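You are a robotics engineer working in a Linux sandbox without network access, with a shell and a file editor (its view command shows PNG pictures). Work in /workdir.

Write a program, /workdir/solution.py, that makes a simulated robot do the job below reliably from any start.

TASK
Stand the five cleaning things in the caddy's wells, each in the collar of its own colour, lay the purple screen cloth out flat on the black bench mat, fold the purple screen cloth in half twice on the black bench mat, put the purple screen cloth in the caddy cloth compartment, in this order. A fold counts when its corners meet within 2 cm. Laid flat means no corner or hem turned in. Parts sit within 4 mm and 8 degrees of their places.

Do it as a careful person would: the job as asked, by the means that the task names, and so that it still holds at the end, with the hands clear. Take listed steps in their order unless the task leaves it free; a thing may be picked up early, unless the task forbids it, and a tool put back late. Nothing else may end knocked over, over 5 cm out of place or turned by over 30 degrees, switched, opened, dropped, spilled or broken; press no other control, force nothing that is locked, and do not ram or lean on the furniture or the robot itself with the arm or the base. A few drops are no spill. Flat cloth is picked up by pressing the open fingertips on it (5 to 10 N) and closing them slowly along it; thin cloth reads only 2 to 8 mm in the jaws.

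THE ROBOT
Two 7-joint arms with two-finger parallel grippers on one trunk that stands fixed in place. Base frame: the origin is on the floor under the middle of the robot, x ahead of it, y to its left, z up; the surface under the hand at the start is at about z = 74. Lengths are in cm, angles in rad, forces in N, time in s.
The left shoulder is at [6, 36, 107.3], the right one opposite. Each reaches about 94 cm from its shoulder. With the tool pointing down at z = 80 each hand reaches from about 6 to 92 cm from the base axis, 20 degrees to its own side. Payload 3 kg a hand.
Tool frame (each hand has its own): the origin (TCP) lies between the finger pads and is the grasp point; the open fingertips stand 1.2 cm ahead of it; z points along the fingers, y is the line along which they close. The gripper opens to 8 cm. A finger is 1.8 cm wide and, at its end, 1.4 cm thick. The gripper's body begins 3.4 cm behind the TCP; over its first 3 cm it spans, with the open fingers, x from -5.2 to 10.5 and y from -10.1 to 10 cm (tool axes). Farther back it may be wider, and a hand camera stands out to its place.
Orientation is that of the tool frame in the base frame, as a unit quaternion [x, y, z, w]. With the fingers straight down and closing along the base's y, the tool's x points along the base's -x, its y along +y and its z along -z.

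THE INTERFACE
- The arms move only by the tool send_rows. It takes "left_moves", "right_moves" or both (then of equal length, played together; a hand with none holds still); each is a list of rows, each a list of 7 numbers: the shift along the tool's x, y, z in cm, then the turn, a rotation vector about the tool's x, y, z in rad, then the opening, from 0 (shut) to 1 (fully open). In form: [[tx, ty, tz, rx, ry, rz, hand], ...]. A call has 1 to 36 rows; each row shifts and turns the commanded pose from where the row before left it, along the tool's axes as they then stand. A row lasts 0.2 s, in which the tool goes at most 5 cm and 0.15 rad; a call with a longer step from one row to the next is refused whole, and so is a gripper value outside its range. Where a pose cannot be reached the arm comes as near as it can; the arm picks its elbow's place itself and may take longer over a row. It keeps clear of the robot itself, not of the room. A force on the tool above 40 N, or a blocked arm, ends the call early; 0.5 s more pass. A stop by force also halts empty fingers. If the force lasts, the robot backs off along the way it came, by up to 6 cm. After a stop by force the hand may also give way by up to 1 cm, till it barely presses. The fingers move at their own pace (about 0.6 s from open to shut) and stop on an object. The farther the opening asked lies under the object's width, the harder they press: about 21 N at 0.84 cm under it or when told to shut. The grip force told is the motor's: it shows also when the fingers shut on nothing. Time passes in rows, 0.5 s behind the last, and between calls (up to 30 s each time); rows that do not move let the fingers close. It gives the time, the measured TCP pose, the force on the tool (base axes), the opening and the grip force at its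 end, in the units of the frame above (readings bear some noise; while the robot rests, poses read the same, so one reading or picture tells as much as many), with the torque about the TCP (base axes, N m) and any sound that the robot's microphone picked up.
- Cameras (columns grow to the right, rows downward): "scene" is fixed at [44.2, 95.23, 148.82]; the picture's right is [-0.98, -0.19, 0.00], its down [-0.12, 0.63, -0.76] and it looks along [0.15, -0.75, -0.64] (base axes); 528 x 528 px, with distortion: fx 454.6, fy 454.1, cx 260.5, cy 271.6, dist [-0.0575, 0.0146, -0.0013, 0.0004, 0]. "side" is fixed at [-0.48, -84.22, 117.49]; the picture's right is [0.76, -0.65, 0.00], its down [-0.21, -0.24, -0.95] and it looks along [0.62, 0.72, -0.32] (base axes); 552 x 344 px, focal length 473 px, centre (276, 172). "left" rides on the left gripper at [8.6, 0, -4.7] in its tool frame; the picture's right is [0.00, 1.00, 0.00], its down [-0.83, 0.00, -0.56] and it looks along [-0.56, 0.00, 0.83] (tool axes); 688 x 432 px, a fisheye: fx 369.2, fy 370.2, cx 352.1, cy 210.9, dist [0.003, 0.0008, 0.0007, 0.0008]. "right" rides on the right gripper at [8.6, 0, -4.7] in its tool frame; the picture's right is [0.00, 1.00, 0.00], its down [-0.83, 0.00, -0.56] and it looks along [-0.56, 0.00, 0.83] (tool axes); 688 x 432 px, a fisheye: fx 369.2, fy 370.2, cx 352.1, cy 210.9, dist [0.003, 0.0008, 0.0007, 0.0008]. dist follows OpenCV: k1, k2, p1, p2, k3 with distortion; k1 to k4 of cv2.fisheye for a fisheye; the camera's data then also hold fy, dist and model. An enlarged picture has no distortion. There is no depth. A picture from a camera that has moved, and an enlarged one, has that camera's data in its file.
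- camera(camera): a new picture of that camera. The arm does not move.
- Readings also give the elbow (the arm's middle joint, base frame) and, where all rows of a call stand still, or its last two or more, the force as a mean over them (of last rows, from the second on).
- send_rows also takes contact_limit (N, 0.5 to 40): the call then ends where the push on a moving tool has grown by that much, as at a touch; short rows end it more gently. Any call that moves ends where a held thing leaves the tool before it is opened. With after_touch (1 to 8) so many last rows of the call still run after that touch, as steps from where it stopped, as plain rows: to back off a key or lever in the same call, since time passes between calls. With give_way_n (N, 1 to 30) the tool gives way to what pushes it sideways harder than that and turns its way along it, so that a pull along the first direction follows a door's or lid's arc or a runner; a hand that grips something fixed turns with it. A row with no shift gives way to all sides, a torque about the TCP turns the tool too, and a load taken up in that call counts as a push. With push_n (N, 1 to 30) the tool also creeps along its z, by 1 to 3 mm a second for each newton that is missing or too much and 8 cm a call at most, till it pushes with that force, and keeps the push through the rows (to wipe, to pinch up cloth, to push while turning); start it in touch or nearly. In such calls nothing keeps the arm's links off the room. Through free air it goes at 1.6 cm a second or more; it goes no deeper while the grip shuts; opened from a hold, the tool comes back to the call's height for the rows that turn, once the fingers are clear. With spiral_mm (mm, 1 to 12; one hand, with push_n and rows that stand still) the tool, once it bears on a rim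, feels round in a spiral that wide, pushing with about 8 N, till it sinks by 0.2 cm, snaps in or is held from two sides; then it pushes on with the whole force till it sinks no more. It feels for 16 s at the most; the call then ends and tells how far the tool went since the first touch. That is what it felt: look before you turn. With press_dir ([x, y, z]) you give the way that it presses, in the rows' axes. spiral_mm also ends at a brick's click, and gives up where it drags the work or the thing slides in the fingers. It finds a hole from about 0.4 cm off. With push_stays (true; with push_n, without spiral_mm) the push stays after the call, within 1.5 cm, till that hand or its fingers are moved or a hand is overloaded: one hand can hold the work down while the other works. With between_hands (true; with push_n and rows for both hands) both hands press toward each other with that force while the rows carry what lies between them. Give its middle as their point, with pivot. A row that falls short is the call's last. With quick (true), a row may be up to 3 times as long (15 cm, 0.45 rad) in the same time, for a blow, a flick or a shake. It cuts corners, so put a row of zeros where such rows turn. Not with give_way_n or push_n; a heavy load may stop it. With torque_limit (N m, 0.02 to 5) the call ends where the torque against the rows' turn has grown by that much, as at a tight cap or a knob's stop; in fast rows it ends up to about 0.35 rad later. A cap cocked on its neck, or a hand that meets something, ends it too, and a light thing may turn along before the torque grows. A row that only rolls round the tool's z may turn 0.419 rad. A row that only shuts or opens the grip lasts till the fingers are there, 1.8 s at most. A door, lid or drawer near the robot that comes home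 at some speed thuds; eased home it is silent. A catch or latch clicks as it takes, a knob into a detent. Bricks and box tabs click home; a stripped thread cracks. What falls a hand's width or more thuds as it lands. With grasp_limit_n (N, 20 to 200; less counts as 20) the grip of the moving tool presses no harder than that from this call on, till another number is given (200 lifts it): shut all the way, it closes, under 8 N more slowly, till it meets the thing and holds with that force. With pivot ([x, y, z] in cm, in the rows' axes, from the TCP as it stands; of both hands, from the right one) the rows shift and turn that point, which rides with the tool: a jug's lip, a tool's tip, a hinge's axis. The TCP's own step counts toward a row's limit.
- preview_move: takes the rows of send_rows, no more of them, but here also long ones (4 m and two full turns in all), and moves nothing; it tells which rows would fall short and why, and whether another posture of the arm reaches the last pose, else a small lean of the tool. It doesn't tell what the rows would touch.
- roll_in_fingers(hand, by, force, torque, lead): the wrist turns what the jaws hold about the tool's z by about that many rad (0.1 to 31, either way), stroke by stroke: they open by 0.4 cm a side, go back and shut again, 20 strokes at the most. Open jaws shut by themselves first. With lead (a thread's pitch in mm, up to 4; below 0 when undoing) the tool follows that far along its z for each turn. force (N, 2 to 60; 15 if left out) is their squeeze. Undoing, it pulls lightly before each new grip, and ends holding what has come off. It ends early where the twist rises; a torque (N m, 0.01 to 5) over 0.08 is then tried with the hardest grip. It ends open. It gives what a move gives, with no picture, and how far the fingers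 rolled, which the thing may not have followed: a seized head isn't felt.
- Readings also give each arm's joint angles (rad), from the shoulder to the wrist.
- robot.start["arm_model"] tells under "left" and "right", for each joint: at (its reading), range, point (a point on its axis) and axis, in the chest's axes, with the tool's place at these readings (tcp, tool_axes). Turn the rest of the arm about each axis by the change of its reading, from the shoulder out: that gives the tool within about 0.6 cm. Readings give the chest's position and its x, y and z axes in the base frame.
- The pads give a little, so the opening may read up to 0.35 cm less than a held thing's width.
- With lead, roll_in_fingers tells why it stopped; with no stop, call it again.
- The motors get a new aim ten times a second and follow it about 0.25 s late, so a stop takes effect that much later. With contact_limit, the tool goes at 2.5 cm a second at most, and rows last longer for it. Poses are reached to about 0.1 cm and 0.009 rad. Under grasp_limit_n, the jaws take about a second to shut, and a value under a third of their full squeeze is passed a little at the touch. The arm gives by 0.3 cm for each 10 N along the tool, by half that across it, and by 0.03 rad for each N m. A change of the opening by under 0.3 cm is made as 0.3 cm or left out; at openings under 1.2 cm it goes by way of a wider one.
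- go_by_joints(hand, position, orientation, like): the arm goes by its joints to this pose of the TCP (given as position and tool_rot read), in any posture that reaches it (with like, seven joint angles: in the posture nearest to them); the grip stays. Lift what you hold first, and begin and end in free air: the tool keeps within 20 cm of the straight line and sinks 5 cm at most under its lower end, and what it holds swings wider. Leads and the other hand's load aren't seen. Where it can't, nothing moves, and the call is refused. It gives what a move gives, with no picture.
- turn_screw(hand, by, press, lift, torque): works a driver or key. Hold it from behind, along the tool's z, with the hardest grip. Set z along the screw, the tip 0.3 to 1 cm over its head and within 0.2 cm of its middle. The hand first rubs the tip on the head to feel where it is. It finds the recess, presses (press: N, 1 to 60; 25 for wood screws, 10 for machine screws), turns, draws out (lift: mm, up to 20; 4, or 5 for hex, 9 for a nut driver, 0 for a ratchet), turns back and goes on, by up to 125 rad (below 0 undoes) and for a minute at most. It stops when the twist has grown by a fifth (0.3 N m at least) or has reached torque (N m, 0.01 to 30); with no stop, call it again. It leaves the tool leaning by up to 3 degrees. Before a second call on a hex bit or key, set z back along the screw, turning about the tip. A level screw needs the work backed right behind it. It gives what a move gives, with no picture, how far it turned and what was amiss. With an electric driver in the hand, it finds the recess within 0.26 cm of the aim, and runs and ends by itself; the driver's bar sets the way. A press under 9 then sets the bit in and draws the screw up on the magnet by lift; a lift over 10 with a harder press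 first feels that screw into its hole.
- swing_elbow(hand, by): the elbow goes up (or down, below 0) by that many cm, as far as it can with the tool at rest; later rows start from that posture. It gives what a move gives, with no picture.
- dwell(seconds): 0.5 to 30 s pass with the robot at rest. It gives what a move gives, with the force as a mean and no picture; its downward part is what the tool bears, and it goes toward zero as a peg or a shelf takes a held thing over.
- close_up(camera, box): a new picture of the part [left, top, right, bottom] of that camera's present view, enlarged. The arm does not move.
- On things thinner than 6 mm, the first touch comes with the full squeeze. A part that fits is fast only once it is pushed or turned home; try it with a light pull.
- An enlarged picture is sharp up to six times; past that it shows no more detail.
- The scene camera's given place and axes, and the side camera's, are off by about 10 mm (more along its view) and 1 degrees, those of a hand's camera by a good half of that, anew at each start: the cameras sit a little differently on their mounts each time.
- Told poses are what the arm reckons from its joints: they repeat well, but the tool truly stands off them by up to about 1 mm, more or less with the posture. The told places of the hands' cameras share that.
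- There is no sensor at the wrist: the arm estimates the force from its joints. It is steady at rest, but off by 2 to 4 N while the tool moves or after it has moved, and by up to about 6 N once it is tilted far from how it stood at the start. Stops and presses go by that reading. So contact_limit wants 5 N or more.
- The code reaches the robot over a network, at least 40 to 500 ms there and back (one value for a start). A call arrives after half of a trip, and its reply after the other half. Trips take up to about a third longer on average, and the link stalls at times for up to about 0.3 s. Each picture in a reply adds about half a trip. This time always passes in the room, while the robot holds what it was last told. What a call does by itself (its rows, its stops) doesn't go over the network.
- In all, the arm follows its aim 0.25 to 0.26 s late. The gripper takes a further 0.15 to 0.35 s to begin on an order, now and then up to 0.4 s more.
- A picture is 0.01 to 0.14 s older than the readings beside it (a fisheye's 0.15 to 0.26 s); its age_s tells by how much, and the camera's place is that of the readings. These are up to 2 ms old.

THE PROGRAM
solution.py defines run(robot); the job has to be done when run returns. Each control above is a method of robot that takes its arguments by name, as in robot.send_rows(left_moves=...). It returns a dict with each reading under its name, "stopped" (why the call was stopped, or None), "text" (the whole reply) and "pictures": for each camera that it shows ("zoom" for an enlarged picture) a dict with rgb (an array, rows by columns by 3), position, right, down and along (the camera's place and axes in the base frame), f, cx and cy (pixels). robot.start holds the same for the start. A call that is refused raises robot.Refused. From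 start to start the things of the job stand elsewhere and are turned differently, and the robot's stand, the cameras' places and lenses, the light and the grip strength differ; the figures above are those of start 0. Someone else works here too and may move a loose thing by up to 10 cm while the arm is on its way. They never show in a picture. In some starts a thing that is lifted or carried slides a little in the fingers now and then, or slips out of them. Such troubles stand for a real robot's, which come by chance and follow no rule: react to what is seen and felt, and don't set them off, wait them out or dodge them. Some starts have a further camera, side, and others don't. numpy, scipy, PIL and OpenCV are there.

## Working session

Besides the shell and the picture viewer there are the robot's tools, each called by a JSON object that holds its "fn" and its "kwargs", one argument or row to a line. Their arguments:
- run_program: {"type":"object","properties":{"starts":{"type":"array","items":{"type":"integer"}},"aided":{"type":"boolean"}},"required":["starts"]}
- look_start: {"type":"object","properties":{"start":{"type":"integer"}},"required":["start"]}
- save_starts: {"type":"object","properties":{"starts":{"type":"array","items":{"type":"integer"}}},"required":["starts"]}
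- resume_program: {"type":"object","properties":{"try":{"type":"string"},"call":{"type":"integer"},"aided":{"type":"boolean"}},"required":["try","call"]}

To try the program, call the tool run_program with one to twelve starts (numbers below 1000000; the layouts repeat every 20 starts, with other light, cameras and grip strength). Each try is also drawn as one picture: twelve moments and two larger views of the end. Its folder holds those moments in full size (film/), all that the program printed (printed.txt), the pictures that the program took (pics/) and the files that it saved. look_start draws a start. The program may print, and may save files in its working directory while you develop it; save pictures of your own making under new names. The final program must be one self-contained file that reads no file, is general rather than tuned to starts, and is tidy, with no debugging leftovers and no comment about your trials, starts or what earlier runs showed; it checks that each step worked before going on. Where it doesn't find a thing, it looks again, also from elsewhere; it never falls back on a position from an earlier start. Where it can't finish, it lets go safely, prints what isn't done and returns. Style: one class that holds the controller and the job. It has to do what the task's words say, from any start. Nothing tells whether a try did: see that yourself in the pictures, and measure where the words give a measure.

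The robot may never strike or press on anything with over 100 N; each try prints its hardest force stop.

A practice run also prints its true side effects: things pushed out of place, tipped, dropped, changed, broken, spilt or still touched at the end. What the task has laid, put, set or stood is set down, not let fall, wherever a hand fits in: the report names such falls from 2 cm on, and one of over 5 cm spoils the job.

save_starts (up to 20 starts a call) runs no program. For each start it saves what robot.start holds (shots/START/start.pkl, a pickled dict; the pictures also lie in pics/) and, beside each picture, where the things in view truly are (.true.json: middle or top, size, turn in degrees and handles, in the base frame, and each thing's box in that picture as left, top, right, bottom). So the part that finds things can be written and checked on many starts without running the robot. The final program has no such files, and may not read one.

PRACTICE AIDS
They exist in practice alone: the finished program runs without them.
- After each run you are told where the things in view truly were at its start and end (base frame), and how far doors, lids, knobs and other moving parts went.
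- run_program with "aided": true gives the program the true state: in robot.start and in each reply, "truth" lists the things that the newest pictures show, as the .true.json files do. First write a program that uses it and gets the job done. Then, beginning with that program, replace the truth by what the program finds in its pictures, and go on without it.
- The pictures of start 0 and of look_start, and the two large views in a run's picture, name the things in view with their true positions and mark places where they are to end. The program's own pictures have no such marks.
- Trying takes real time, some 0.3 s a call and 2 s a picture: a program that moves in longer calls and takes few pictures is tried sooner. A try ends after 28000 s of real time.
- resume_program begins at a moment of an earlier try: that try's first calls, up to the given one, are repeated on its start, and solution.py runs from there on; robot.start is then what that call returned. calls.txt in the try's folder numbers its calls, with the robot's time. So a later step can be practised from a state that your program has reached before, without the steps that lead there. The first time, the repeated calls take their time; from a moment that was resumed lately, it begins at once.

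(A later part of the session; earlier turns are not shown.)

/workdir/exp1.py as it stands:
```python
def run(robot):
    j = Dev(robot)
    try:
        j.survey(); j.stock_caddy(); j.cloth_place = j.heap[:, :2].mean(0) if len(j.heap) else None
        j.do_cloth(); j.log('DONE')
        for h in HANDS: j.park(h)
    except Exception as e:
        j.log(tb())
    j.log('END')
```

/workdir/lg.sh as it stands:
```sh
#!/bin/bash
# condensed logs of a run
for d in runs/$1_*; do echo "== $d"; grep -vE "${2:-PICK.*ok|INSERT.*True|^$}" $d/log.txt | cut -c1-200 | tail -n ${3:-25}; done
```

```bash
cd /workdir; ./lg.sh 040 'PICK.*ok|INSERT.*True|SEARCH|grip|caddy|stretch' 32
```

```text
== runs/040_start1
[995 t2163] NOTE ['right hand out of reach, approached as far as the arm can: row 2 (row 2: joint 3 at its end (1 is at the shoulder); short by 2.0 cm and 0.14 rad)']
[996 t2164] NOTE ['right hand out of reach, approached as far as the arm can: row 2 (row 2: joint 3 at its end (1 is at the shoulder); short by 0.9 cm and 0.0 rad)']
[1001 t2173] pinch FAILED ['right'] [4.0]
[1004 t2176] NOTE ['right hand out of reach, approached as far as the arm can: row 1 (row 1: joint 3 at its end (1 is at the shoulder); short by 1.0 cm and 0.07 rad)']
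[1005 t2177] NOTE ['right hand out of reach, approached as far as the arm can: row 2 (row 2: joint 3 at its end (1 is at the shoulder); short by 0.9 cm and 0.0 rad)']
[1010 t2185] pinch FAILED ['right'] [4.0]
[1013 t2190] BOX 0 at [62.2, 4.7] size [32.5, 31.2] fill 0.9 gaps [2.4, 2.4, 0.5, 5.7] | open 0.9 top 75.3 d [24.5, 28.1, 28.5, 30.9, 35.7, 42.7] z 74.2
[1016 t2194] NOTE ['right hand out of reach, approached as far as the arm can: row 8 (row 8: joint 3 at its end (1 is at the shoulder); short by 2.0 cm and 0.122 rad)']
[1017 t2195] NOTE ['right hand out of reach, approached as far as the arm can: row 2 (row 2: joint 3 at its end (1 is at the shoulder); short by 0.9 cm and 0.0 rad)']
[1022 t2203] pinch FAILED ['right'] [4.0]
[1023 t2205] NOTE ['right hand out of reach, approached as far as the arm can: row 1 (row 1: joint 3 at its end (1 is at the shoulder); short by 0.9 cm and 0.087 rad)']
[1025 t2206] NOTE ['right hand out of reach, approached as far as the arm can: row 2 (row 2: joint 3 at its end (1 is at the shoulder); short by 1.8 cm and 0.122 rad)']
[1026 t2208] NOTE ['right hand out of reach, approached as far as the arm can: row 2 (row 2: joint 3 at its end (1 is at the shoulder); short by 0.9 cm and 0.0 rad)']
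[1031 t2216] pinch FAILED ['right'] [4.0]
[1034 t2219] NOTE ['right hand out of reach, approached as far as the arm can: row 1 (row 1: joint 3 at its end (1 is at the shoulder); short by 0.9 cm and 0.07 rad)']
[1035 t2219] NOTE ['right hand out of reach, approached as far as the arm can: row 1 (row 1: joint 3 at its end (1 is at the shoulder); short by 0.4 cm and 0.0 rad)']
[1040 t2228] pinch FAILED ['right'] [4.0]
[1043 t2232] BOX 0 at [62.1, 4.7] size [32.4, 31.2] fill 0.9 gaps [2.4, 2.5, 0.5, 5.7] | open 0.9 top 75.3 d [24.5, 28.1, 28.5, 30.9, 35.7, 42.7] z 74.2
[1044 t2235] NOTE ['right hand out of reach, approached as far as the arm can: row 7 (row 7: joint 3 at its end (1 is at the shoulder); short by 1.7 cm and 0.14 rad)']
[1046 t2237] NOTE ['right hand out of reach, approached as far as the arm can: row 6 (row 6: joint 3 at its end (1 is at the shoulder); short by 1.1 cm and 0.07 rad)']
[1047 t2238] NOTE ['right hand out of reach, approached as far as the arm can: row 2 (row 2: joint 3 at its end (1 is at the shoulder); short by 0.8 cm and 0.0 rad)']
[1052 t2246] pinch FAILED ['right'] [4.0]
[1053 t2247] NOTE ['right hand out of reach, approached as far as the arm can: row 1 (row 1: joint 3 at its end (1 is at the shoulder); short by 0.9 cm and 0.07 rad)']
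[1055 t2249] NOTE ['right hand out of reach, approached as far as the arm can: row 2 (row 2: joint 3 at its end (1 is at the shoulder); short by 2.0 cm and 0.122 rad)']
[1056 t2250] NOTE ['right hand out of reach, approached as far as the arm can: row 2 (row 2: joint 3 at its end (1 is at the shoulder); short by 0.9 cm and 0.0 rad)']
[1061 t2258] pinch FAILED ['right'] [4.0]
[1062 t2259] NOTE ['right hand out of reach, approached as far as the arm can: row 1 (row 1: joint 3 at its end (1 is at the shoulder); short by 1.1 cm and 0.105 rad)']
[1064 t2261] NOTE ['right hand out of reach, approached as far as the arm can: row 1 (row 1: joint 3 at its end (1 is at the shoulder); short by 0.9 cm and 0.07 rad)']
[1065 t2262] NOTE ['right hand out of reach, approached as far as the arm can: row 1 (row 1: joint 3 at its end (1 is at the shoulder); short by 0.3 cm and 0.0 rad)']
[1070 t2270] pinch FAILED ['right'] [4.0]
[1071 t2271] Traceback (most recent call last): | File "solution.py", line 1403, in run | j.do_cloth(); j.log('DONE') | File "solution.py", line 1275, in do_cloth | raise Unfinished("the cloth could n
[1071 t2271] END
== runs/040_start3
[830 t2142] DRAW_BACK done
[833 t2149] BOX 1 at [66.8, 2.8] size [32.9, 32.0] fill 0.96 gaps [0.4, 1.0, 1.1, 0.3] | open 1.0 top 75.0 d [31.2, 31.2, 31.5, 31.8, 44.1, 44.8] z 75.0
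[844 t2187] FOLD_ONCE done
[847 t2196] BOX 2 at [60.7, 3.1] size [16.4, 32.2] fill 0.96 gaps [0.6, 0.7, 0.6, 0.2] | open 0.53 top 74.7 d [0.3, 0.5, 31.1, 31.4, 31.5, 31.8] z 74.4
[862 t2242] NOTE ['right hand out of reach, approached as far as the arm can: row 2 (row 2: the arm would meet the other arm; short by 0.9 cm and 0.0 rad)']
[866 t2249] FOLD_AGAIN done
[870 t2261] BOX 0 at [64.4, 7.0] size [17.1, 17.1] fill 0.92 gaps [1.1, 0.9, 1.2, 0.9] | open 0.27 top 76.9 d [0.9, 1.1, 1.2, 1.3, 2.3, 2.4] z 74.2
[883 t2301] TOSS done
[885 t2305]   trailing [70.4, -10.2] 97 1.3 dist 5.0 err 4.7
[896 t2338]   trailing [68.0, -0.3] 101 1.5 dist 30.1 err 6.1
[896 t2338] TROUBLE the cloth was not held by a corner
[902 t2351] BOX 0 at [65.1, -16.2] size [16.3, 30.1] fill 0.78 gaps [4.6, 0.9, 1.6, 5.3] | open 0.37 top 78.6 d [2.3, 12.5, 16.1, 16.7, 27.9, 28.7] z 76.2
[914 t2394] TOSS done
[916 t2397]   trailing [55.1, -15.3] 114 2.7 dist 12.2 err 1.0
[927 t2432]   trailing [62.3, 5.9] 85 1.4 dist 35.9 err 1.2
[941 t2476] TROUBLE no corner of the cloth lay free
[948 t2489] BOX 0 at [54.8, -0.9] size [31.6, 30.7] fill 0.62 gaps [1.6, 18.6, 2.5, 3.2] | open 0.6 top 76.4 d [8.2, 20.9, 22.5, 26.4, 27.7, 36.7] z 74.1
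[960 t2524] TOSS done
[962 t2527]   trailing [61.7, -19.0] 111 2.9 dist 10.8 err 1.1
[973 t2558]   trailing [56.0, 3.2] 105 2.8 dist 33.9 err 1.7
[988 t2601]   trailing [71.3, -5.0] 116 2.3 dist 20.5 err 2.4
[994 t2616] STOP stopped in row 9 (left hand): the held thing left the tool; the commanded pose is now the measured one
[996 t2620] OPEN_OUT done
[1001 t2643] LAY done
[1005 t2653] TROUBLE the cloth did not lie open
[1010 t2658] BOX 0 at [54.7, 4.7] size [22.4, 24.8] fill 0.89 gaps [1.8, 1.5, 1.3, 2.8] | open 0.49 top 75.7 d [12.6, 19.8, 21.9, 24.0, 25.5, 29.8] z 75.5
[1022 t2696] TOSS done
[1024 t2699]   trailing [65.8, -12.5] 91 1.9 dist 3.6 err 3.8
[1035 t2728]   trailing [63.4, -0.1] 84 1.0 dist 29.9 err 0.3
[1035 t2728] TROUBLE the cloth was not held by a corner
[1038 t2735] Traceback (most recent call last): | File "solution.py", line 1403, in run | j.do_cloth(); j.log('DONE') | File "solution.py", line 1275, in do_cloth | raise Unfinished("the cloth could n
[1038 t2735] END
== runs/040_start7
[158 t308] STOCK_CADDY done
[161 t313] BOX 0 at [60.6, -44.7] size [11.6, 21.1] fill 0.75 gaps [2.3, 3.0, 3.7, 4.0] | open 0.19 top 80.9 d [4.9, 6.2, 7.2, 10.2, 11.0, 17.1] z 76.9
[169 t343] TOSS done
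[171 t346]   trailing [56.1, -11.6] 88 2.4 dist 10.3 err 0.3
[182 t374]   trailing [53.4, 1.8] 87 1.0 dist 35.1 err 0.3
[197 t419]   trailing [66.9, -7.3] 102 1.4 dist 21.7 err 0.6
[204 t439] OPEN_OUT done
[209 t459] LAY done
[213 t468] TROUBLE the cloth did not lie open
[218 t473] BOX 0 at [52.9, 0.8] size [25.6, 23.5] fill 0.86 gaps [0.3, 0.9, 0.5, 5.6] | open 0.54 top 77.0 d [17.9, 20.4, 23.4, 26.7, 28.2, 33.4] z 76.7
[224 t486] STOP stopped in row 9 (right hand): the held thing left the tool; the commanded pose is now the measured one
[231 t507] TOSS done
[233 t510]   trailing [65.1, -20.5] 98 1.6 dist 8.7 err 0.8
[244 t542]   trailing [64.2, 6.6] 93 1.0 dist 40.1 err 0.3
[258 t580]   trailing [72.1, -2.6] 89 1.1 dist 28.5 err 0.9
[265 t596] OPEN_OUT done
[270 t616] LAY done
[282 t644] DRAW_BACK done
[285 t650] BOX 1 at [61.8, 2.1] size [32.5, 32.1] fill 0.96 gaps [1.0, 1.0, 0.2, 1.0] | open 1.0 top 74.8 d [30.6, 30.8, 31.2, 31.6, 43.6, 44.3] z 74.7
[296 t687] FOLD_ONCE done
[299 t695] BOX 2 at [55.9, -0.1] size [16.2, 32.3] fill 0.97 gaps [0.5, 0.9, 0.4, 0.6] | open 0.51 top 75.0 d [0.2, 0.6, 30.8, 30.9, 31.4, 31.5] z 74.3
[314 t741] NOTE ['right hand out of reach, approached as far as the arm can: row 3 (row 3: the arm would meet the other arm; short by 0.7 cm and 0.052 rad)']
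[318 t748] FOLD_AGAIN done
[321 t757] BOX 4 at [63.5, 8.4] size [16.8, 16.5] fill 0.94 gaps [0.5, 0.8, 1.2, 0.9] | open 0.26 top 76.6 d [0.4, 0.5, 0.9, 1.2, 1.4, 1.8] z 74.2
[329 t769] BOX 4 at [63.5, 8.4] size [16.7, 16.5] fill 0.94 gaps [0.5, 0.8, 1.2, 0.9] | open 0.26 top 76.6 d [0.4, 0.5, 0.9, 1.2, 1.4, 1.8] z 74.2
[338 t793] STOW done
[340 t795] BOX 4 at [62.8, 43.0] size [16.7, 16.6] fill 0.95 gaps [0.4, 0.9, 0.7, 0.7] | open 0.26 top 76.0 d [0.2, 0.3, 0.4, 0.5, 0.5, 0.5] z 74.8
[340 t795] DONE
[342 t803] END
== runs/040_start9
[1141 t2519] OPEN_OUT done
[1146 t2539] LAY done
[1158 t2565] DRAW_BACK done
[1161 t2571] BOX 0 at [50.0, -3.7] size [32.6, 31.8] fill 0.95 gaps [1.8, 1.4, 0.4, 1.2] | open 0.96 top 76.1 d [29.9, 29.9, 30.8, 31.1, 42.1, 43.9] z 76.1
[1175 t2597] TAKE_HEM done
[1180 t2615] NOTE ['right hand out of reach, approached as far as the arm can: row 2 (row 2: joint 4 at its end (1 is at the shoulder); short by 0.7 cm and 0.0 rad)']
[1180 t2615] LAY done
[1182 t2620] NOTE ['right hand out of reach, approached as far as the arm can: row 1 (row 1: joint 4 at its end (1 is at the shoulder); short by 3.7 cm and 0.0 rad)']
[1183 t2620] TROUBLE the cloth did not lie open
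[1184 t2621] NOTE ['right hand out of reach, approached as far as the arm can: row 1 (row 1: joint 4 at its end (1 is at the shoulder); short by 1.7 cm and 0.0 rad)']
[1185 t2622] NOTE ['right hand out of reach, approached as far as the arm can: row 1 (row 1: joint 4 at its end (1 is at the shoulder); short by 3.8 cm and 0.0 rad)']
[1187 t2623] NOTE ['right hand out of reach, approached as far as the arm can: row 1 (row 1: joint 4 at its end (1 is at the shoulder); short by 3.8 cm and 0.0 rad)']
[1189 t2624] NOTE ['right hand out of reach, approached as far as the arm can: row 1 (row 1: joint 4 at its end (1 is at the shoulder); short by 3.8 cm and 0.0 rad)']
[1190 t2624] BOX 0 at [45.7, -7.8] size [39.6, 18.5] fill 0.48 gaps [4.3, 10.2, 1.9, 11.5] | open 0.75 top 75.8 d [23.5, 24.9, 29.2, 30.8, 37.7, 39.2] z 75.8
[1191 t2625] NOTE ['right hand out of reach, approached as far as the arm can: row 1 (row 1: joint 4 at its end (1 is at the shoulder); short by 3.1 cm and 0.0 rad)']
[1203 t2663] TOSS done
[1205 t2665]   trailing [45.4, -14.9] 88 0.6 dist 10.8 err 0.3
[1216 t2696]   trailing [56.0, -2.7] 98 1.2 dist 34.3 err 5.0
[1230 t2731]   trailing [63.0, -14.8] 94 0.9 dist 23.7 err 0.1
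[1237 t2745] OPEN_OUT done
[1242 t2766] LAY done
[1246 t2775] TROUBLE the cloth did not lie open
[1249 t2777] BOX 0 at [41.2, -2.3] size [26.9, 27.5] fill 0.8 gaps [3.9, 0.3, 2.1, 2.9] | open 0.63 top 75.7 d [17.6, 23.1, 23.4, 27.7, 30.0, 34.6] z 74.1
[1261 t2808] TOSS done
[1263 t2810]   trailing [49.6, -21.2] 90 0.9 dist 9.1 err 0.7
[1272 t2829] pinch FAILED ['right'] [3.99]
[1283 t2853]   trailing [45.0, -5.5] 103 1.5 dist 30.6 err 6.9
[1283 t2853] TROUBLE the cloth was not held by a corner
[1289 t2864] BOX 0 at [47.9, -21.0] size [15.2, 31.6] fill 0.61 gaps [5.5, 3.7, 2.6, 7.0] | open 0.3 top 78.8 d [3.9, 10.5, 13.7, 15.4, 16.6, 17.4] z 75.0
[1293 t2881] TROUBLE the cloth was lost on the way
[1294 t2882] Traceback (most recent call last): | File "solution.py", line 1403, in run | j.do_cloth(); j.log('DONE') | File "solution.py", line 1275, in do_cloth | raise Unfinished("the cloth could n
[1294 t2882] END
```

```bash
cd /workdir && wc -l src/*.py harness.py exp1.py dev.py && cat src/00_head.py src/10_geom.py src/20_motion.py
```

```text
   78 src/00_head.py
   45 src/10_geom.py
  115 src/20_motion.py
  173 src/30_camera.py
  173 src/40_things.py
  258 src/50_stock.py
   92 src/60_clothsee.py
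  218 src/70_cloth.py
  123 src/80_fold.py
  122 harness.py
    9 exp1.py
   53 dev.py
 1459 total
"""Stock the screen-care caddy: five things into their wells, then spread, fold and stow the cloth."""
from types import SimpleNamespace

import cv2
import numpy as np
from scipy import ndimage
from scipy.optimize import least_squares
from scipy.spatial.distance import cdist
from scipy.spatial.transform import Rotation

HANDS = ("left", "right")
SIDE = {"left": 1.0, "right": -1.0}
UP = np.array([0.0, 0.0, 1.0])
BENCH = 74.0                      # height of the bench top
TIP = 1.2                         # fingertips ahead of the TCP
MAT = np.array([45.5, 58.0])      # depth and width of the bench mat
FRONT = 25.5                      # from the mat's middle to the bench's front edge
WALL = 31.5                       # from the mat's middle to the wall behind the bench
EDGES = ((0, -1), (0, 1), (1, -1), (1, 1))

COLLAR_TOP = 77.1
WELL_FLOOR = 74.5
WELL_ROW = 9.85                   # from the caddy's middle to its row of wells
CADDY = np.array([25.6, 20.0])
COMPARTMENT = -2.6                # from the caddy's middle to that of its cloth compartment

# The five things, in the order in which the hand still fits in between them. hue and spread are
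# in degrees; shape lists (height, radius) from the foot up and is coloured up to `painted`; grip
# is the height at which the thing is held and width its width there; well is the place of its
# well along the row and collar the radius of its collar.
THINGS = {
    "green polish jar": SimpleNamespace(
        hue=142, spread=45, pale=0.2, shape=[(0, 1.88), (4.3, 1.88), (5.8, 1.9)],
        heel=0.2, label=(1.6, 3.9), painted=4.4, grip=5.0, width=3.8, well=-0.17, collar=2.06),
    "yellow swab tube": SimpleNamespace(
        hue=43, spread=11, pale=0.42, shape=[(0, 1.13), (6.9, 1.13), (8.0, 1.15)],
        heel=0.17, label=(3.5, 5.7), painted=6.8, grip=7.6, width=2.3, well=-4.23, collar=1.36),
    "red screen brush": SimpleNamespace(
        hue=1, spread=10, pale=0.42, shape=[(0, 0.92), (5.3, 0.92), (5.6, 0.82), (6.6, 0.82), (8.0, 1.05), (9.0, 0.5)],
        heel=0.17, label=(0, 0), painted=5.68, grip=7.7, width=2.1, well=3.61, collar=1.16),
    "orange dust blower": SimpleNamespace(
        hue=19, spread=8, pale=0.45,
        shape=[(0, 1.32), (3.5, 1.32), (4.6, 1.69), (6.2, 1.69), (7.7, 0.6), (7.75, 0.48), (10.4, 0.22)],
        heel=0.17, label=(0, 0), painted=7.7, grip=9.2, width=0.9, well=-7.76, collar=1.6),
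    "blue screen spray": SimpleNamespace(
        hue=221, spread=11, pale=0.45,
        shape=[(0, 1.58), (7.5, 1.58), (8.5, 0.97), (9.7, 0.95), (9.75, 0.63), (11.0, 0.63)],
        heel=0.17, label=(3.2, 5.5), painted=8.47, grip=9.8, width=1.9, well=7.39, collar=1.8),
}
CLOTH = 31.4                      # side of the square cloth
CELL = 0.2                        # of the maps of the cloth
PURPLE = SimpleNamespace(hue=279, spread=28, pale=0.2)

# Points inside a gripper's body, its camera and its wrist, in the tool's axes.
HAND_BODY = np.array([[x, y, z] for x in (-2, 2) for y in np.linspace(-8.5, 8.5, 6) for z in (-5, -9)]
                     + [[8.6, 0, -5], [6, 0, -9], [-5, 0, -12], [2, 0, -14], [-2, 0, -19], [2, 0, -19]], float)

Unfinished = RuntimeError           # raised where a step cannot be completed


class Job:
    """The arm controller, the vision and the steps of the job."""

    def __init__(self, robot):
        self.robot = robot
        self.state = dict(robot.start)
        self.shoulder = {h: np.add(self.state["chest position"], self.state["arm_model"][h]["point"][0]) for h in HANDS}
        self.opening = {h: min(1.0, self.state[h + "_grip_width"] / 8) for h in HANDS}
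        self.mount = {h: np.zeros(6) for h in HANDS}
        self.balance = {h: np.ones(3) for h in HANDS}
        self.mat = None
        self.caddy = None
        self.seen = {}
        self.last_place = {}
        self.stocked = []
        self.cloth_place = None
        self.heap = np.zeros((0, 3))

    # ------------------------------------------------------------------ geometry

    @staticmethod
    def check(condition, trouble):
        if not condition:
            raise Unfinished(trouble)

    @staticmethod
    def unit(v):
        v = np.asarray(v, float)
        return v / np.maximum(np.linalg.norm(v, axis=-1, keepdims=True), 1e-9)

    @staticmethod
    def heading(degrees):
        return np.array([np.cos(np.radians(degrees)), np.sin(np.radians(degrees))])

    @staticmethod
    def bearing(v):
        return float(np.degrees(np.arctan2(v[1], v[0])))

    @staticmethod
    def wrap(degrees, period=360.0):
        return (degrees + period / 2) % period - period / 2

    @staticmethod
    def tool(yaw=0.0, pitch=0.0, roll=0.0):
        """Tool axes for a stance. At zero the fingers point down and close along y, with the camera
        on the robot's side; pitch leans the fingers away from the camera, roll leans them along y."""
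        turn = Rotation.from_euler("ZYX", [yaw, -pitch, roll], degrees=True).as_matrix()
        return turn @ np.diag([-1.0, 1.0, -1.0])

    @classmethod
    def placed(cls, frame, x, y):
        """Base coordinates of a point given in a level frame (x, y, turn in degrees)."""
        along = cls.heading(frame[2])
        return np.asarray(frame[:2]) + np.multiply.outer(x, along) + np.multiply.outer(y, [-along[1], along[0]])

    def on_mat(self, x, y):
        return self.placed(self.mat, x, y)

    @staticmethod
    def at_height(points, height):
        points = np.asarray(points, float)[..., :2]
        return np.concatenate([points, np.full_like(points[..., :1], height)], -1)

    # ------------------------------------------------------------------ arms

    def call(self, name, **arguments):
        reply = getattr(self.robot, name)(**arguments)
        self.state.update(reply)
        return reply

    def position(self, hand):
        return np.array(self.state[hand + "_position"], float)

    def orientation(self, hand):
        return Rotation.from_quat(self.state[hand + "_tool_rot"]).as_matrix()

    def width(self, hand):
        return float(self.state[hand + "_grip_width"])

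    def force(self, hand):
        return np.array(self.state[hand + "_wrist_force"], float)

    def azimuth(self, hand, position):
        return self.bearing(np.asarray(position)[:2] - self.shoulder[hand][:2])

    def stance(self, hand):
        """The tool's (yaw, pitch, roll), with the yaw counted as far as the wrist is wound."""
        axes = self.orientation(hand) @ np.diag([-1.0, 1.0, -1.0])
        yaw, pitch, roll = Rotation.from_matrix(axes).as_euler("ZYX", degrees=True)
        wound = self.azimuth(hand, self.position(hand)) + SIDE[hand] * np.degrees(self.state[hand + "_joint angles"][6])
        return np.array([wound + self.wrap(yaw - wound), -pitch, roll])

    def reaches(self, hand, position, stance, margin=0.0):
        """Whether the arm is long enough for this pose and its wrist turns that far."""
        along = self.tool(*stance)[:, 2]
        flange = np.asarray(position) - 20.7 * along - self.shoulder[hand]
        ahead = flange @ along
        stretch = np.hypot(ahead, np.linalg.norm(flange - ahead * along) - 8.8)
        wound = SIDE[hand] * (stance[0] - self.azimuth(hand, position))
        return 26 < stretch < 70.6 - margin and -195 < wound < 105

    def track(self, step, turn, paths):
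        """Each hand's (position, stance, opening) row by row along waypoints of that form, from where it is.
        None, or an item left out, keeps the former value."""
        tracks = {h: [(self.position(h), self.stance(h), self.opening[h])] for h in HANDS}
        for k in range(max(len(path) for path in paths.values())):
            now, goal, count = {h: tracks[h][-1] for h in HANDS}, {}, 1
            for h in HANDS:
                path = paths.get(h, [(None,)])
                position, stance, opening = (*path[min(k, len(path) - 1)], None, None)[:3]
                goal[h] = (now[h][0] if position is None else np.array(position, float),
                           now[h][1] if stance is None else np.array([*stance, 0.0, 0.0][:3]),
                           now[h][2] if opening is None else float(np.clip(opening, 0, 1)))
                swing = np.abs(goal[h][1] - now[h][1])
                needed = max(np.linalg.norm(goal[h][0] - now[h][0]) / step, np.hypot(swing[1], swing[0] + swing[2]) / turn)
                count = max(count, int(np.ceil(needed - 1e-6)))
            for h in HANDS:
                positions, stances = (np.linspace(now[h][i], goal[h][i], count + 1)[1:] for i in (0, 1))
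                tracks[h] += [(position, stance, goal[h][2]) for position, stance in zip(positions, stances)]
        return tracks

    def move(self, step=4.0, turn=8.0, rest=0, options=None, **paths):
        """Lead one or both hands through waypoints; returns why the arm stopped early, or None."""
        tracks = self.track(step, turn, paths)
        axes = {h: [self.tool(*pose[1]) for pose in tracks[h]] for h in HANDS}
        bodies = [[pose[0] + HAND_BODY @ frame.T for pose, frame in zip(tracks[h], axes[h])] for h in HANDS]
        gaps = [cdist(left, right).min() for left, right in zip(*bodies)]
        self.check(min(gaps) > min(6.0, gaps[0] - 0.3), "the hands would have met")
        rows = {h: [[*((end[0] - start[0]) @ before).tolist(), *Rotation.from_matrix(before.T @ after).as_rotvec().tolist(), end[2]]
                    for start, end, before, after in zip(tracks[h], tracks[h][1:], axes[h], axes[h][1:])] for h in paths}
        return self.send({h: r + [[0.0] * 6 + r[-1][6:]] * rest for h, r in rows.items()}, **(options or {}))

    def send(self, rows, **options):
        for first in range(0, len(next(iter(rows.values()))), 36):
            part = {h + "_moves": r[first:first + 36] for h, r in rows.items()}
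            stopped = self.call("send_rows", **part, **options)["stopped"]
            for h in rows:
                self.opening[h] = part[h + "_moves"][-1][6]
            if stopped:
                return stopped
        return None

    def go(self, hand, position, stance=None, opening=None, **how):
        return self.move(**{hand: [(position, stance, opening)]}, **how)

    def settle(self, hand, position, stance):
        """Close the last millimetres to a pose."""
        for _ in range(3):
            off = Rotation.from_matrix(self.orientation(hand).T @ self.tool(*stance)).magnitude()
            if np.linalg.norm(self.position(hand) - position) < 0.07 and off < 0.012:
                return
            self.go(hand, position, stance, step=1.0)

    def travel(self, hand, position, stance, opening=None, level=92.0):
        """Go to a pose by a way that stays above everything on the bench."""
        here = self.position(hand)
        level = max(min(here[2], position[2]), min(level, max(here[2], position[2])), 89.0)
        path = [(self.at_height(here, level),)] if here[2] < level - 0.5 else []
        path += [(self.at_height(position, max(level, position[2])), stance, opening)]
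        path += [(position,)] if position[2] < level - 1e-6 else []
        return self.move(rest=1, **{hand: path})

    def twisted(self, hand):
        """How far the arm has drifted from holding its elbow straight up."""
        return abs(self.state[hand + "_joint angles"][2])

    def park(self, hand):
        """Take an empty hand up and aside, and set its elbow straight."""
        place = np.array([max(self.mat[0] - 22, 42), SIDE[hand] * 40, 104.0])
        if np.linalg.norm(self.position(hand) - place) > 2:
            self.travel(hand, place, (0, 0), 1.0)
        if self.twisted(hand) > 0.35:
            try:
                self.call("go_by_joints", hand=hand, position=place.tolist(), orientation=[0.0, 1.0, 0.0, 0.0],
                          like=[0.0, -0.35, 0.0, 2.5, 0.0, 1.0, 0.0])
            except self.robot.Refused:
                print(f"the {hand} arm keeps its posture")
```

```bash
cd /workdir; cat harness.py exp1.py dev.py lg.sh
```

```text
# ---- dev harness
import pickle, time, sys
class Dev(Job):
    def __init__(s, robot):
        s.logf = open('log.txt', 'w'); s.k = 0; s.calls = 0
        robot.start.setdefault('arm_model', pickle.load(open('/workdir/shots/0/start.pkl', 'rb'))['arm_model'])
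        super().__init__(robot)
    def restore(s, path):
        d = pickle.load(open('/workdir/runs/' + path + '.pkl', 'rb'))
        s.mount, s.mat, s.balance, s.caddy = d['mount'], d['mat'], d['balance'], d['caddy']
        for h in HANDS:
            if s.width(h) < 0.6: s.opening[h] = 0.0
    def log(s, *a):
        a = [np.round(x, 2).tolist() if isinstance(x, np.ndarray) and x.dtype != object else round(float(x), 2) if isinstance(x, (float, np.floating)) else x for x in a]
        print(f"[{s.calls} t{s.state['time']:.0f}]", *a, file=s.logf, flush=True)
    def call(s, name, **kw):
        s.calls += 1
        r = super().call(name, **kw)
        if r.get('stopped') and 'as much as was asked' not in r['stopped']: s.log('STOP', r['stopped'][:130])
        odd = [l[:160] for l in r['text'].split('\n') if 'short' in l]
        if odd and name != 'preview_move': s.log('NOTE', odd)
        return r
    def look(s, camera, name=None):
        return s.keep(super().look(camera), camera, name)
    def zoom(s, camera, box, name):
        return s.keep(s.view(camera, s.call('close_up', camera=camera, box=box)['pictures']['zoom']), camera, name)
    def snap(s, name, centre=None, half=26, camera='scene'):
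        if not hasattr(s, 'fixed'): s.fixed = {}
        if camera not in s.fixed: s.fixed[camera] = Job.look(s, camera)
        v = s.fixed[camera]; c = s.spot(21, 0, 78.0) if centre is None else np.array(centre, float)
        u = s.project(v, c); r = half * v.focal[0] / np.linalg.norm(c - v.origin)
        H, W = v.rgb.shape[:2]
        s.zoom(camera, [int(max(0, u[0] - r)), int(max(0, u[1] - r * .63)), int(min(W, u[0] + r)), int(min(H, u[1] + r * .63))], name)
    def keep(s, v, camera, name):
        d = dict(vars(v)); d['state'] = {k: x for k, x in s.state.items() if k not in ('pictures', 'text', 'arm_model')}
        d['mount'] = {h: m.copy() for h, m in s.mount.items()}; d['mat'] = s.mat; d['balance'] = s.balance; d['caddy'] = s.caddy
        rgb = d.pop('rgb'); d['png'] = cv2.imencode('.png', rgb)[1]
        d['call'] = s.calls
        pickle.dump(d, open((name or f'v{s.calls:03d}_{camera}') + '.pkl', 'wb'))
        return v
    def truth(s, key):
        for t in s.state.get('truth', []):
            if key in t['name']: return t
    def cl(s, tag=''):
        t = s.truth('purple')
        if t: s.log('   cloth', tag, t['own_corners'], t.get('lies_open'), t.get('top_z')); return np.array(t['own_corners'])
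    def st(s, tag=''):
        s.log(tag, *[x for h in HANDS for x in (h[0], s.position(h), s.width(h), s.force(h))])
    def pose_truth(s, name):
        t = s.truth(name)
        return t and (t['centre'], t['tilt'])
    def pick(s, hand, name, stance):
        f = s.seen[name].foot
        r = super().pick(hand, name, stance)
        s.log('PICK', hand, name[:3], stance, f[:2], '->', r and 'ok', 'w', s.width(hand), '' if r else s.pose_truth(name))
        return r
    def check_grip(s, hand, held, view):
        f0 = held.foot.copy(); r = super().check_grip(hand, held, view)
        ax = s.orientation(hand); foot = s.position(hand) + ax @ held.foot; axis = ax @ held.axis
        t = s.truth(held.name); c = foot + axis * THINGS[held.name].shape[-1][0] / 2
        if not r or np.linalg.norm(held.foot - f0) > 0.4 or (t and np.linalg.norm(c - t['centre']) > 0.25):
            s.log('  grip', r, 'moved', held.foot - f0, 'axis', axis, 'centre', c, 'w', s.width(hand), s.pose_truth(held.name))
        return r
    def fit_caddy(s, view, *a):
        c = s.caddy; r = super().fit_caddy(view, *a)
        if not r or (not a and np.linalg.norm(s.well(THINGS['green polish jar']) - s.well(THINGS['green polish jar'], c)) > 0.2): s.log('  caddy', r, s.caddy)
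        return r
    def lower(s, hand, held, level, step):
        r = super().lower(hand, held, level, step)
        if r > level + 0.75: s.log('  lower', level, 'reached', r, s.force(hand))
        return r
    def carry(s, hand, held, route, stance):
        r = super().carry(hand, held, route, stance)
        if not r: s.log('  CARRY LOST', held.name, s.position(hand), s.width(hand))
        return r
    def insert(s, held):
        r = super().insert(held); s.log('INSERT', held.name[:3], r); return r
    def search(s, name, near):
        if name not in s.seen: s.log('SEARCH', name[:3])
        return super().search(name, near)
    def shape_log(s, tag, sh):
        s.log(tag, 'area', round(sh.area), [(np.round(c.tip, 1).tolist(), round(c.angle), round(float(c.flaw), 1)) for c in sh.corners if c.flaw < 3.5]); s.cl()
def tb():
    import traceback
    return ' | '.join(l.strip() for l in traceback.format_exc().split('\n')[-8:] if '~' not in l and '^' not in l)[-420:]
def traced(name, after=None):
    def f(s, *a, **k):
        r = getattr(Job, name)(s, *a, **k)
        if after: after(s, r, *a)
        return r
    setattr(Dev, name, f)

def corner_error(s, tip):
    t = s.truth('purple')
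    return t and round(float(np.linalg.norm(np.array(t['own_corners'])[:, :2] - tip, axis=1).min()), 1)
def brief(s):
    t = s.truth('purple')
    if not t: return ''
    c = np.array(t['own_corners']); d = np.linalg.norm(c[:, None] - c, axis=2)
    return f"open {t.get('lies_open')} top {t.get('top_z')} d {np.round(np.sort(d[np.triu_indices(4, 1)]), 1).tolist()} z {c[:, 2].max()}"
traced('pinch', lambda s, r, poses, *a: r or s.log('pinch FAILED', list(poses), [s.width(h) for h in poses]))
traced('trailing', lambda s, r, sh, d: s.log('  trailing', np.round(r.tip, 1).tolist(), round(r.angle), round(float(r.flaw), 1), 'dist', round(float(np.linalg.norm(r.tip - s.position('right')[:2])), 1), 'err', corner_error(s, r.tip)))
traced('stretch', lambda s, r, *a: s.log('  stretch', r))
def _box(s, r, sh):
    s.log('BOX', s.layers(r), 'at', np.round(r.middle, 1), 'size', np.round(r.size, 1), 'fill', r.filled, 'gaps', np.round(r.gaps.ravel(), 1), '|', brief(s))
traced('rectangle', _box)
for _n in ('toss', 'open_out', 'take_hem', 'lay', 'draw_back', 'fold_once', 'fold_again', 'stow', 'stock_caddy'):
    traced(_n, lambda s, r, *a, _n=_n: s.log(_n.upper(), 'done'))
def _check(s, condition, trouble):
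    if not condition: s.log('TROUBLE', trouble)
    Job.check(condition, trouble)
Dev.check = _check
def print(*a, **k):
    import builtins
    if 'file' in k: builtins.print(*a, **k)
def runno():
    import os
    return int(os.path.basename(os.getcwd())[:3])
def startno():
    import os
    return int(os.getcwd().split('start')[-1].split('_')[0])
def run(robot):
    j = Dev(robot)
    try:
        j.survey(); j.stock_caddy(); j.cloth_place = j.heap[:, :2].mean(0) if len(j.heap) else None
        j.do_cloth(); j.log('DONE')
        for h in HANDS: j.park(h)
    except Exception as e:
        j.log(tb())
    j.log('END')
import sys, glob, pickle, json, time, numpy as np
def source(): return ''.join(open(f).read() for f in sorted(glob.glob('/workdir/src/*.py')))
def load():
    src=source(); open('/workdir/_job.py','w').write(src)
    import importlib, _job
    importlib.reload(_job); return _job
class Fake:
    def __init__(s,i): s.start=pickle.load(open(f'/workdir/shots/{i}/start.pkl','rb'))
def truth0(i):
    d={}
    for f in glob.glob(f'/workdir/shots/{i}/pics/*.true.json'):
        for o in json.load(open(f))['things']: d[o['name']]=o
    return d
def build(exp):
    open('/workdir/solution.py','w').write(source().split('\ndef run(robot)')[0]+open('/workdir/harness.py').read()+'\n'+open(exp).read())
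from types import SimpleNamespace
import cv2, os
from PIL import Image
def loadview(path):
    d=pickle.load(open(path,'rb'))
    if d.get('png') is not None: d['rgb']=cv2.imdecode(d['png'],cv2.IMREAD_COLOR)
    d.setdefault('gap',8.0)
    return SimpleNamespace(**d)
def runs(n=None):
    al=sorted(glob.glob('/workdir/runs/*'))
    n=n or int(os.path.basename(al[-1])[:3])
    return sorted([d for d in al if int(os.path.basename(d)[:3])==n],key=lambda d:int(d.split('start')[-1].split('_')[0]))
def showv(paths,cols=3,scale=0.7,out='/workdir/v/a.png'):
    from tools import sheet
    paths=[p for p in paths if os.path.exists(p)]
    sheet([loadview(p).rgb for p in paths],cols,out,scale,[p.split('start')[-1].replace('.pkl','') for p in paths])

def setup(J,d,first='c0'):
    """Job with calibration and white balance from a run's saved views"""
    i=int(d.split('start')[-1].split('_')[0]); j=J.Job(Fake(i%20)); fs=sorted(glob.glob(d+'/*.pkl'),key=os.path.getmtime)
    w=loadview(fs[-1]); j.mount=w.mount; j.mat=w.mat
    if hasattr(w,'balance'): j.balance=w.balance; j.caddy=w.caddy; return j
    for h in J.HANDS:
        view=[v for v in map(loadview,fs[:2]) if v.camera==h][0]
        grid = j.at_height(j.on_mat(*np.meshgrid(np.linspace(-20, 20, 30), np.linspace(-26, 26, 30))), 74)
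        pixels = j.project(view, grid); c,r = pixels[j.clear_of_fingers(view, pixels)].astype(int).T
        n = np.median(view.rgb[r,c], axis=0); j.balance[h]=n.mean()/n
    return j
def overlay(j,v,thing,foot,axis,half=50,k=4):
    u=j.project(v,j.outline(v,thing,foot,axis)); c=u.mean(0); half=max(half,0.65*np.ptp(u,axis=0).max()); k=360/(2*half)
    M=np.array([[k,0,(half-c[0])*k],[0,k,(half-c[1])*k]])
    im=cv2.warpAffine(v.rgb,M,(360,360),flags=cv2.INTER_CUBIC)
    p,n,f=j.trace(v,j.tint(v,thing),thing,foot,axis,0.3)
    for a,b,ok in zip(u,p,f):
        cv2.circle(im,tuple(((M@np.r_[a,1])*16).astype(int)),20,(255,255,255),-1,cv2.LINE_AA,4)
        if ok: cv2.circle(im,tuple(((M@np.r_[b,1])*16).astype(int)),20,(255,0,255),-1,cv2.LINE_AA,4)
    return im
if __name__=='__main__': build(sys.argv[1])
#!/bin/bash
# condensed logs of a run
for d in runs/$1_*; do echo "== $d"; grep -vE "${2:-PICK.*ok|INSERT.*True|^$}" $d/log.txt | cut -c1-200 | tail -n ${3:-25}; done
```

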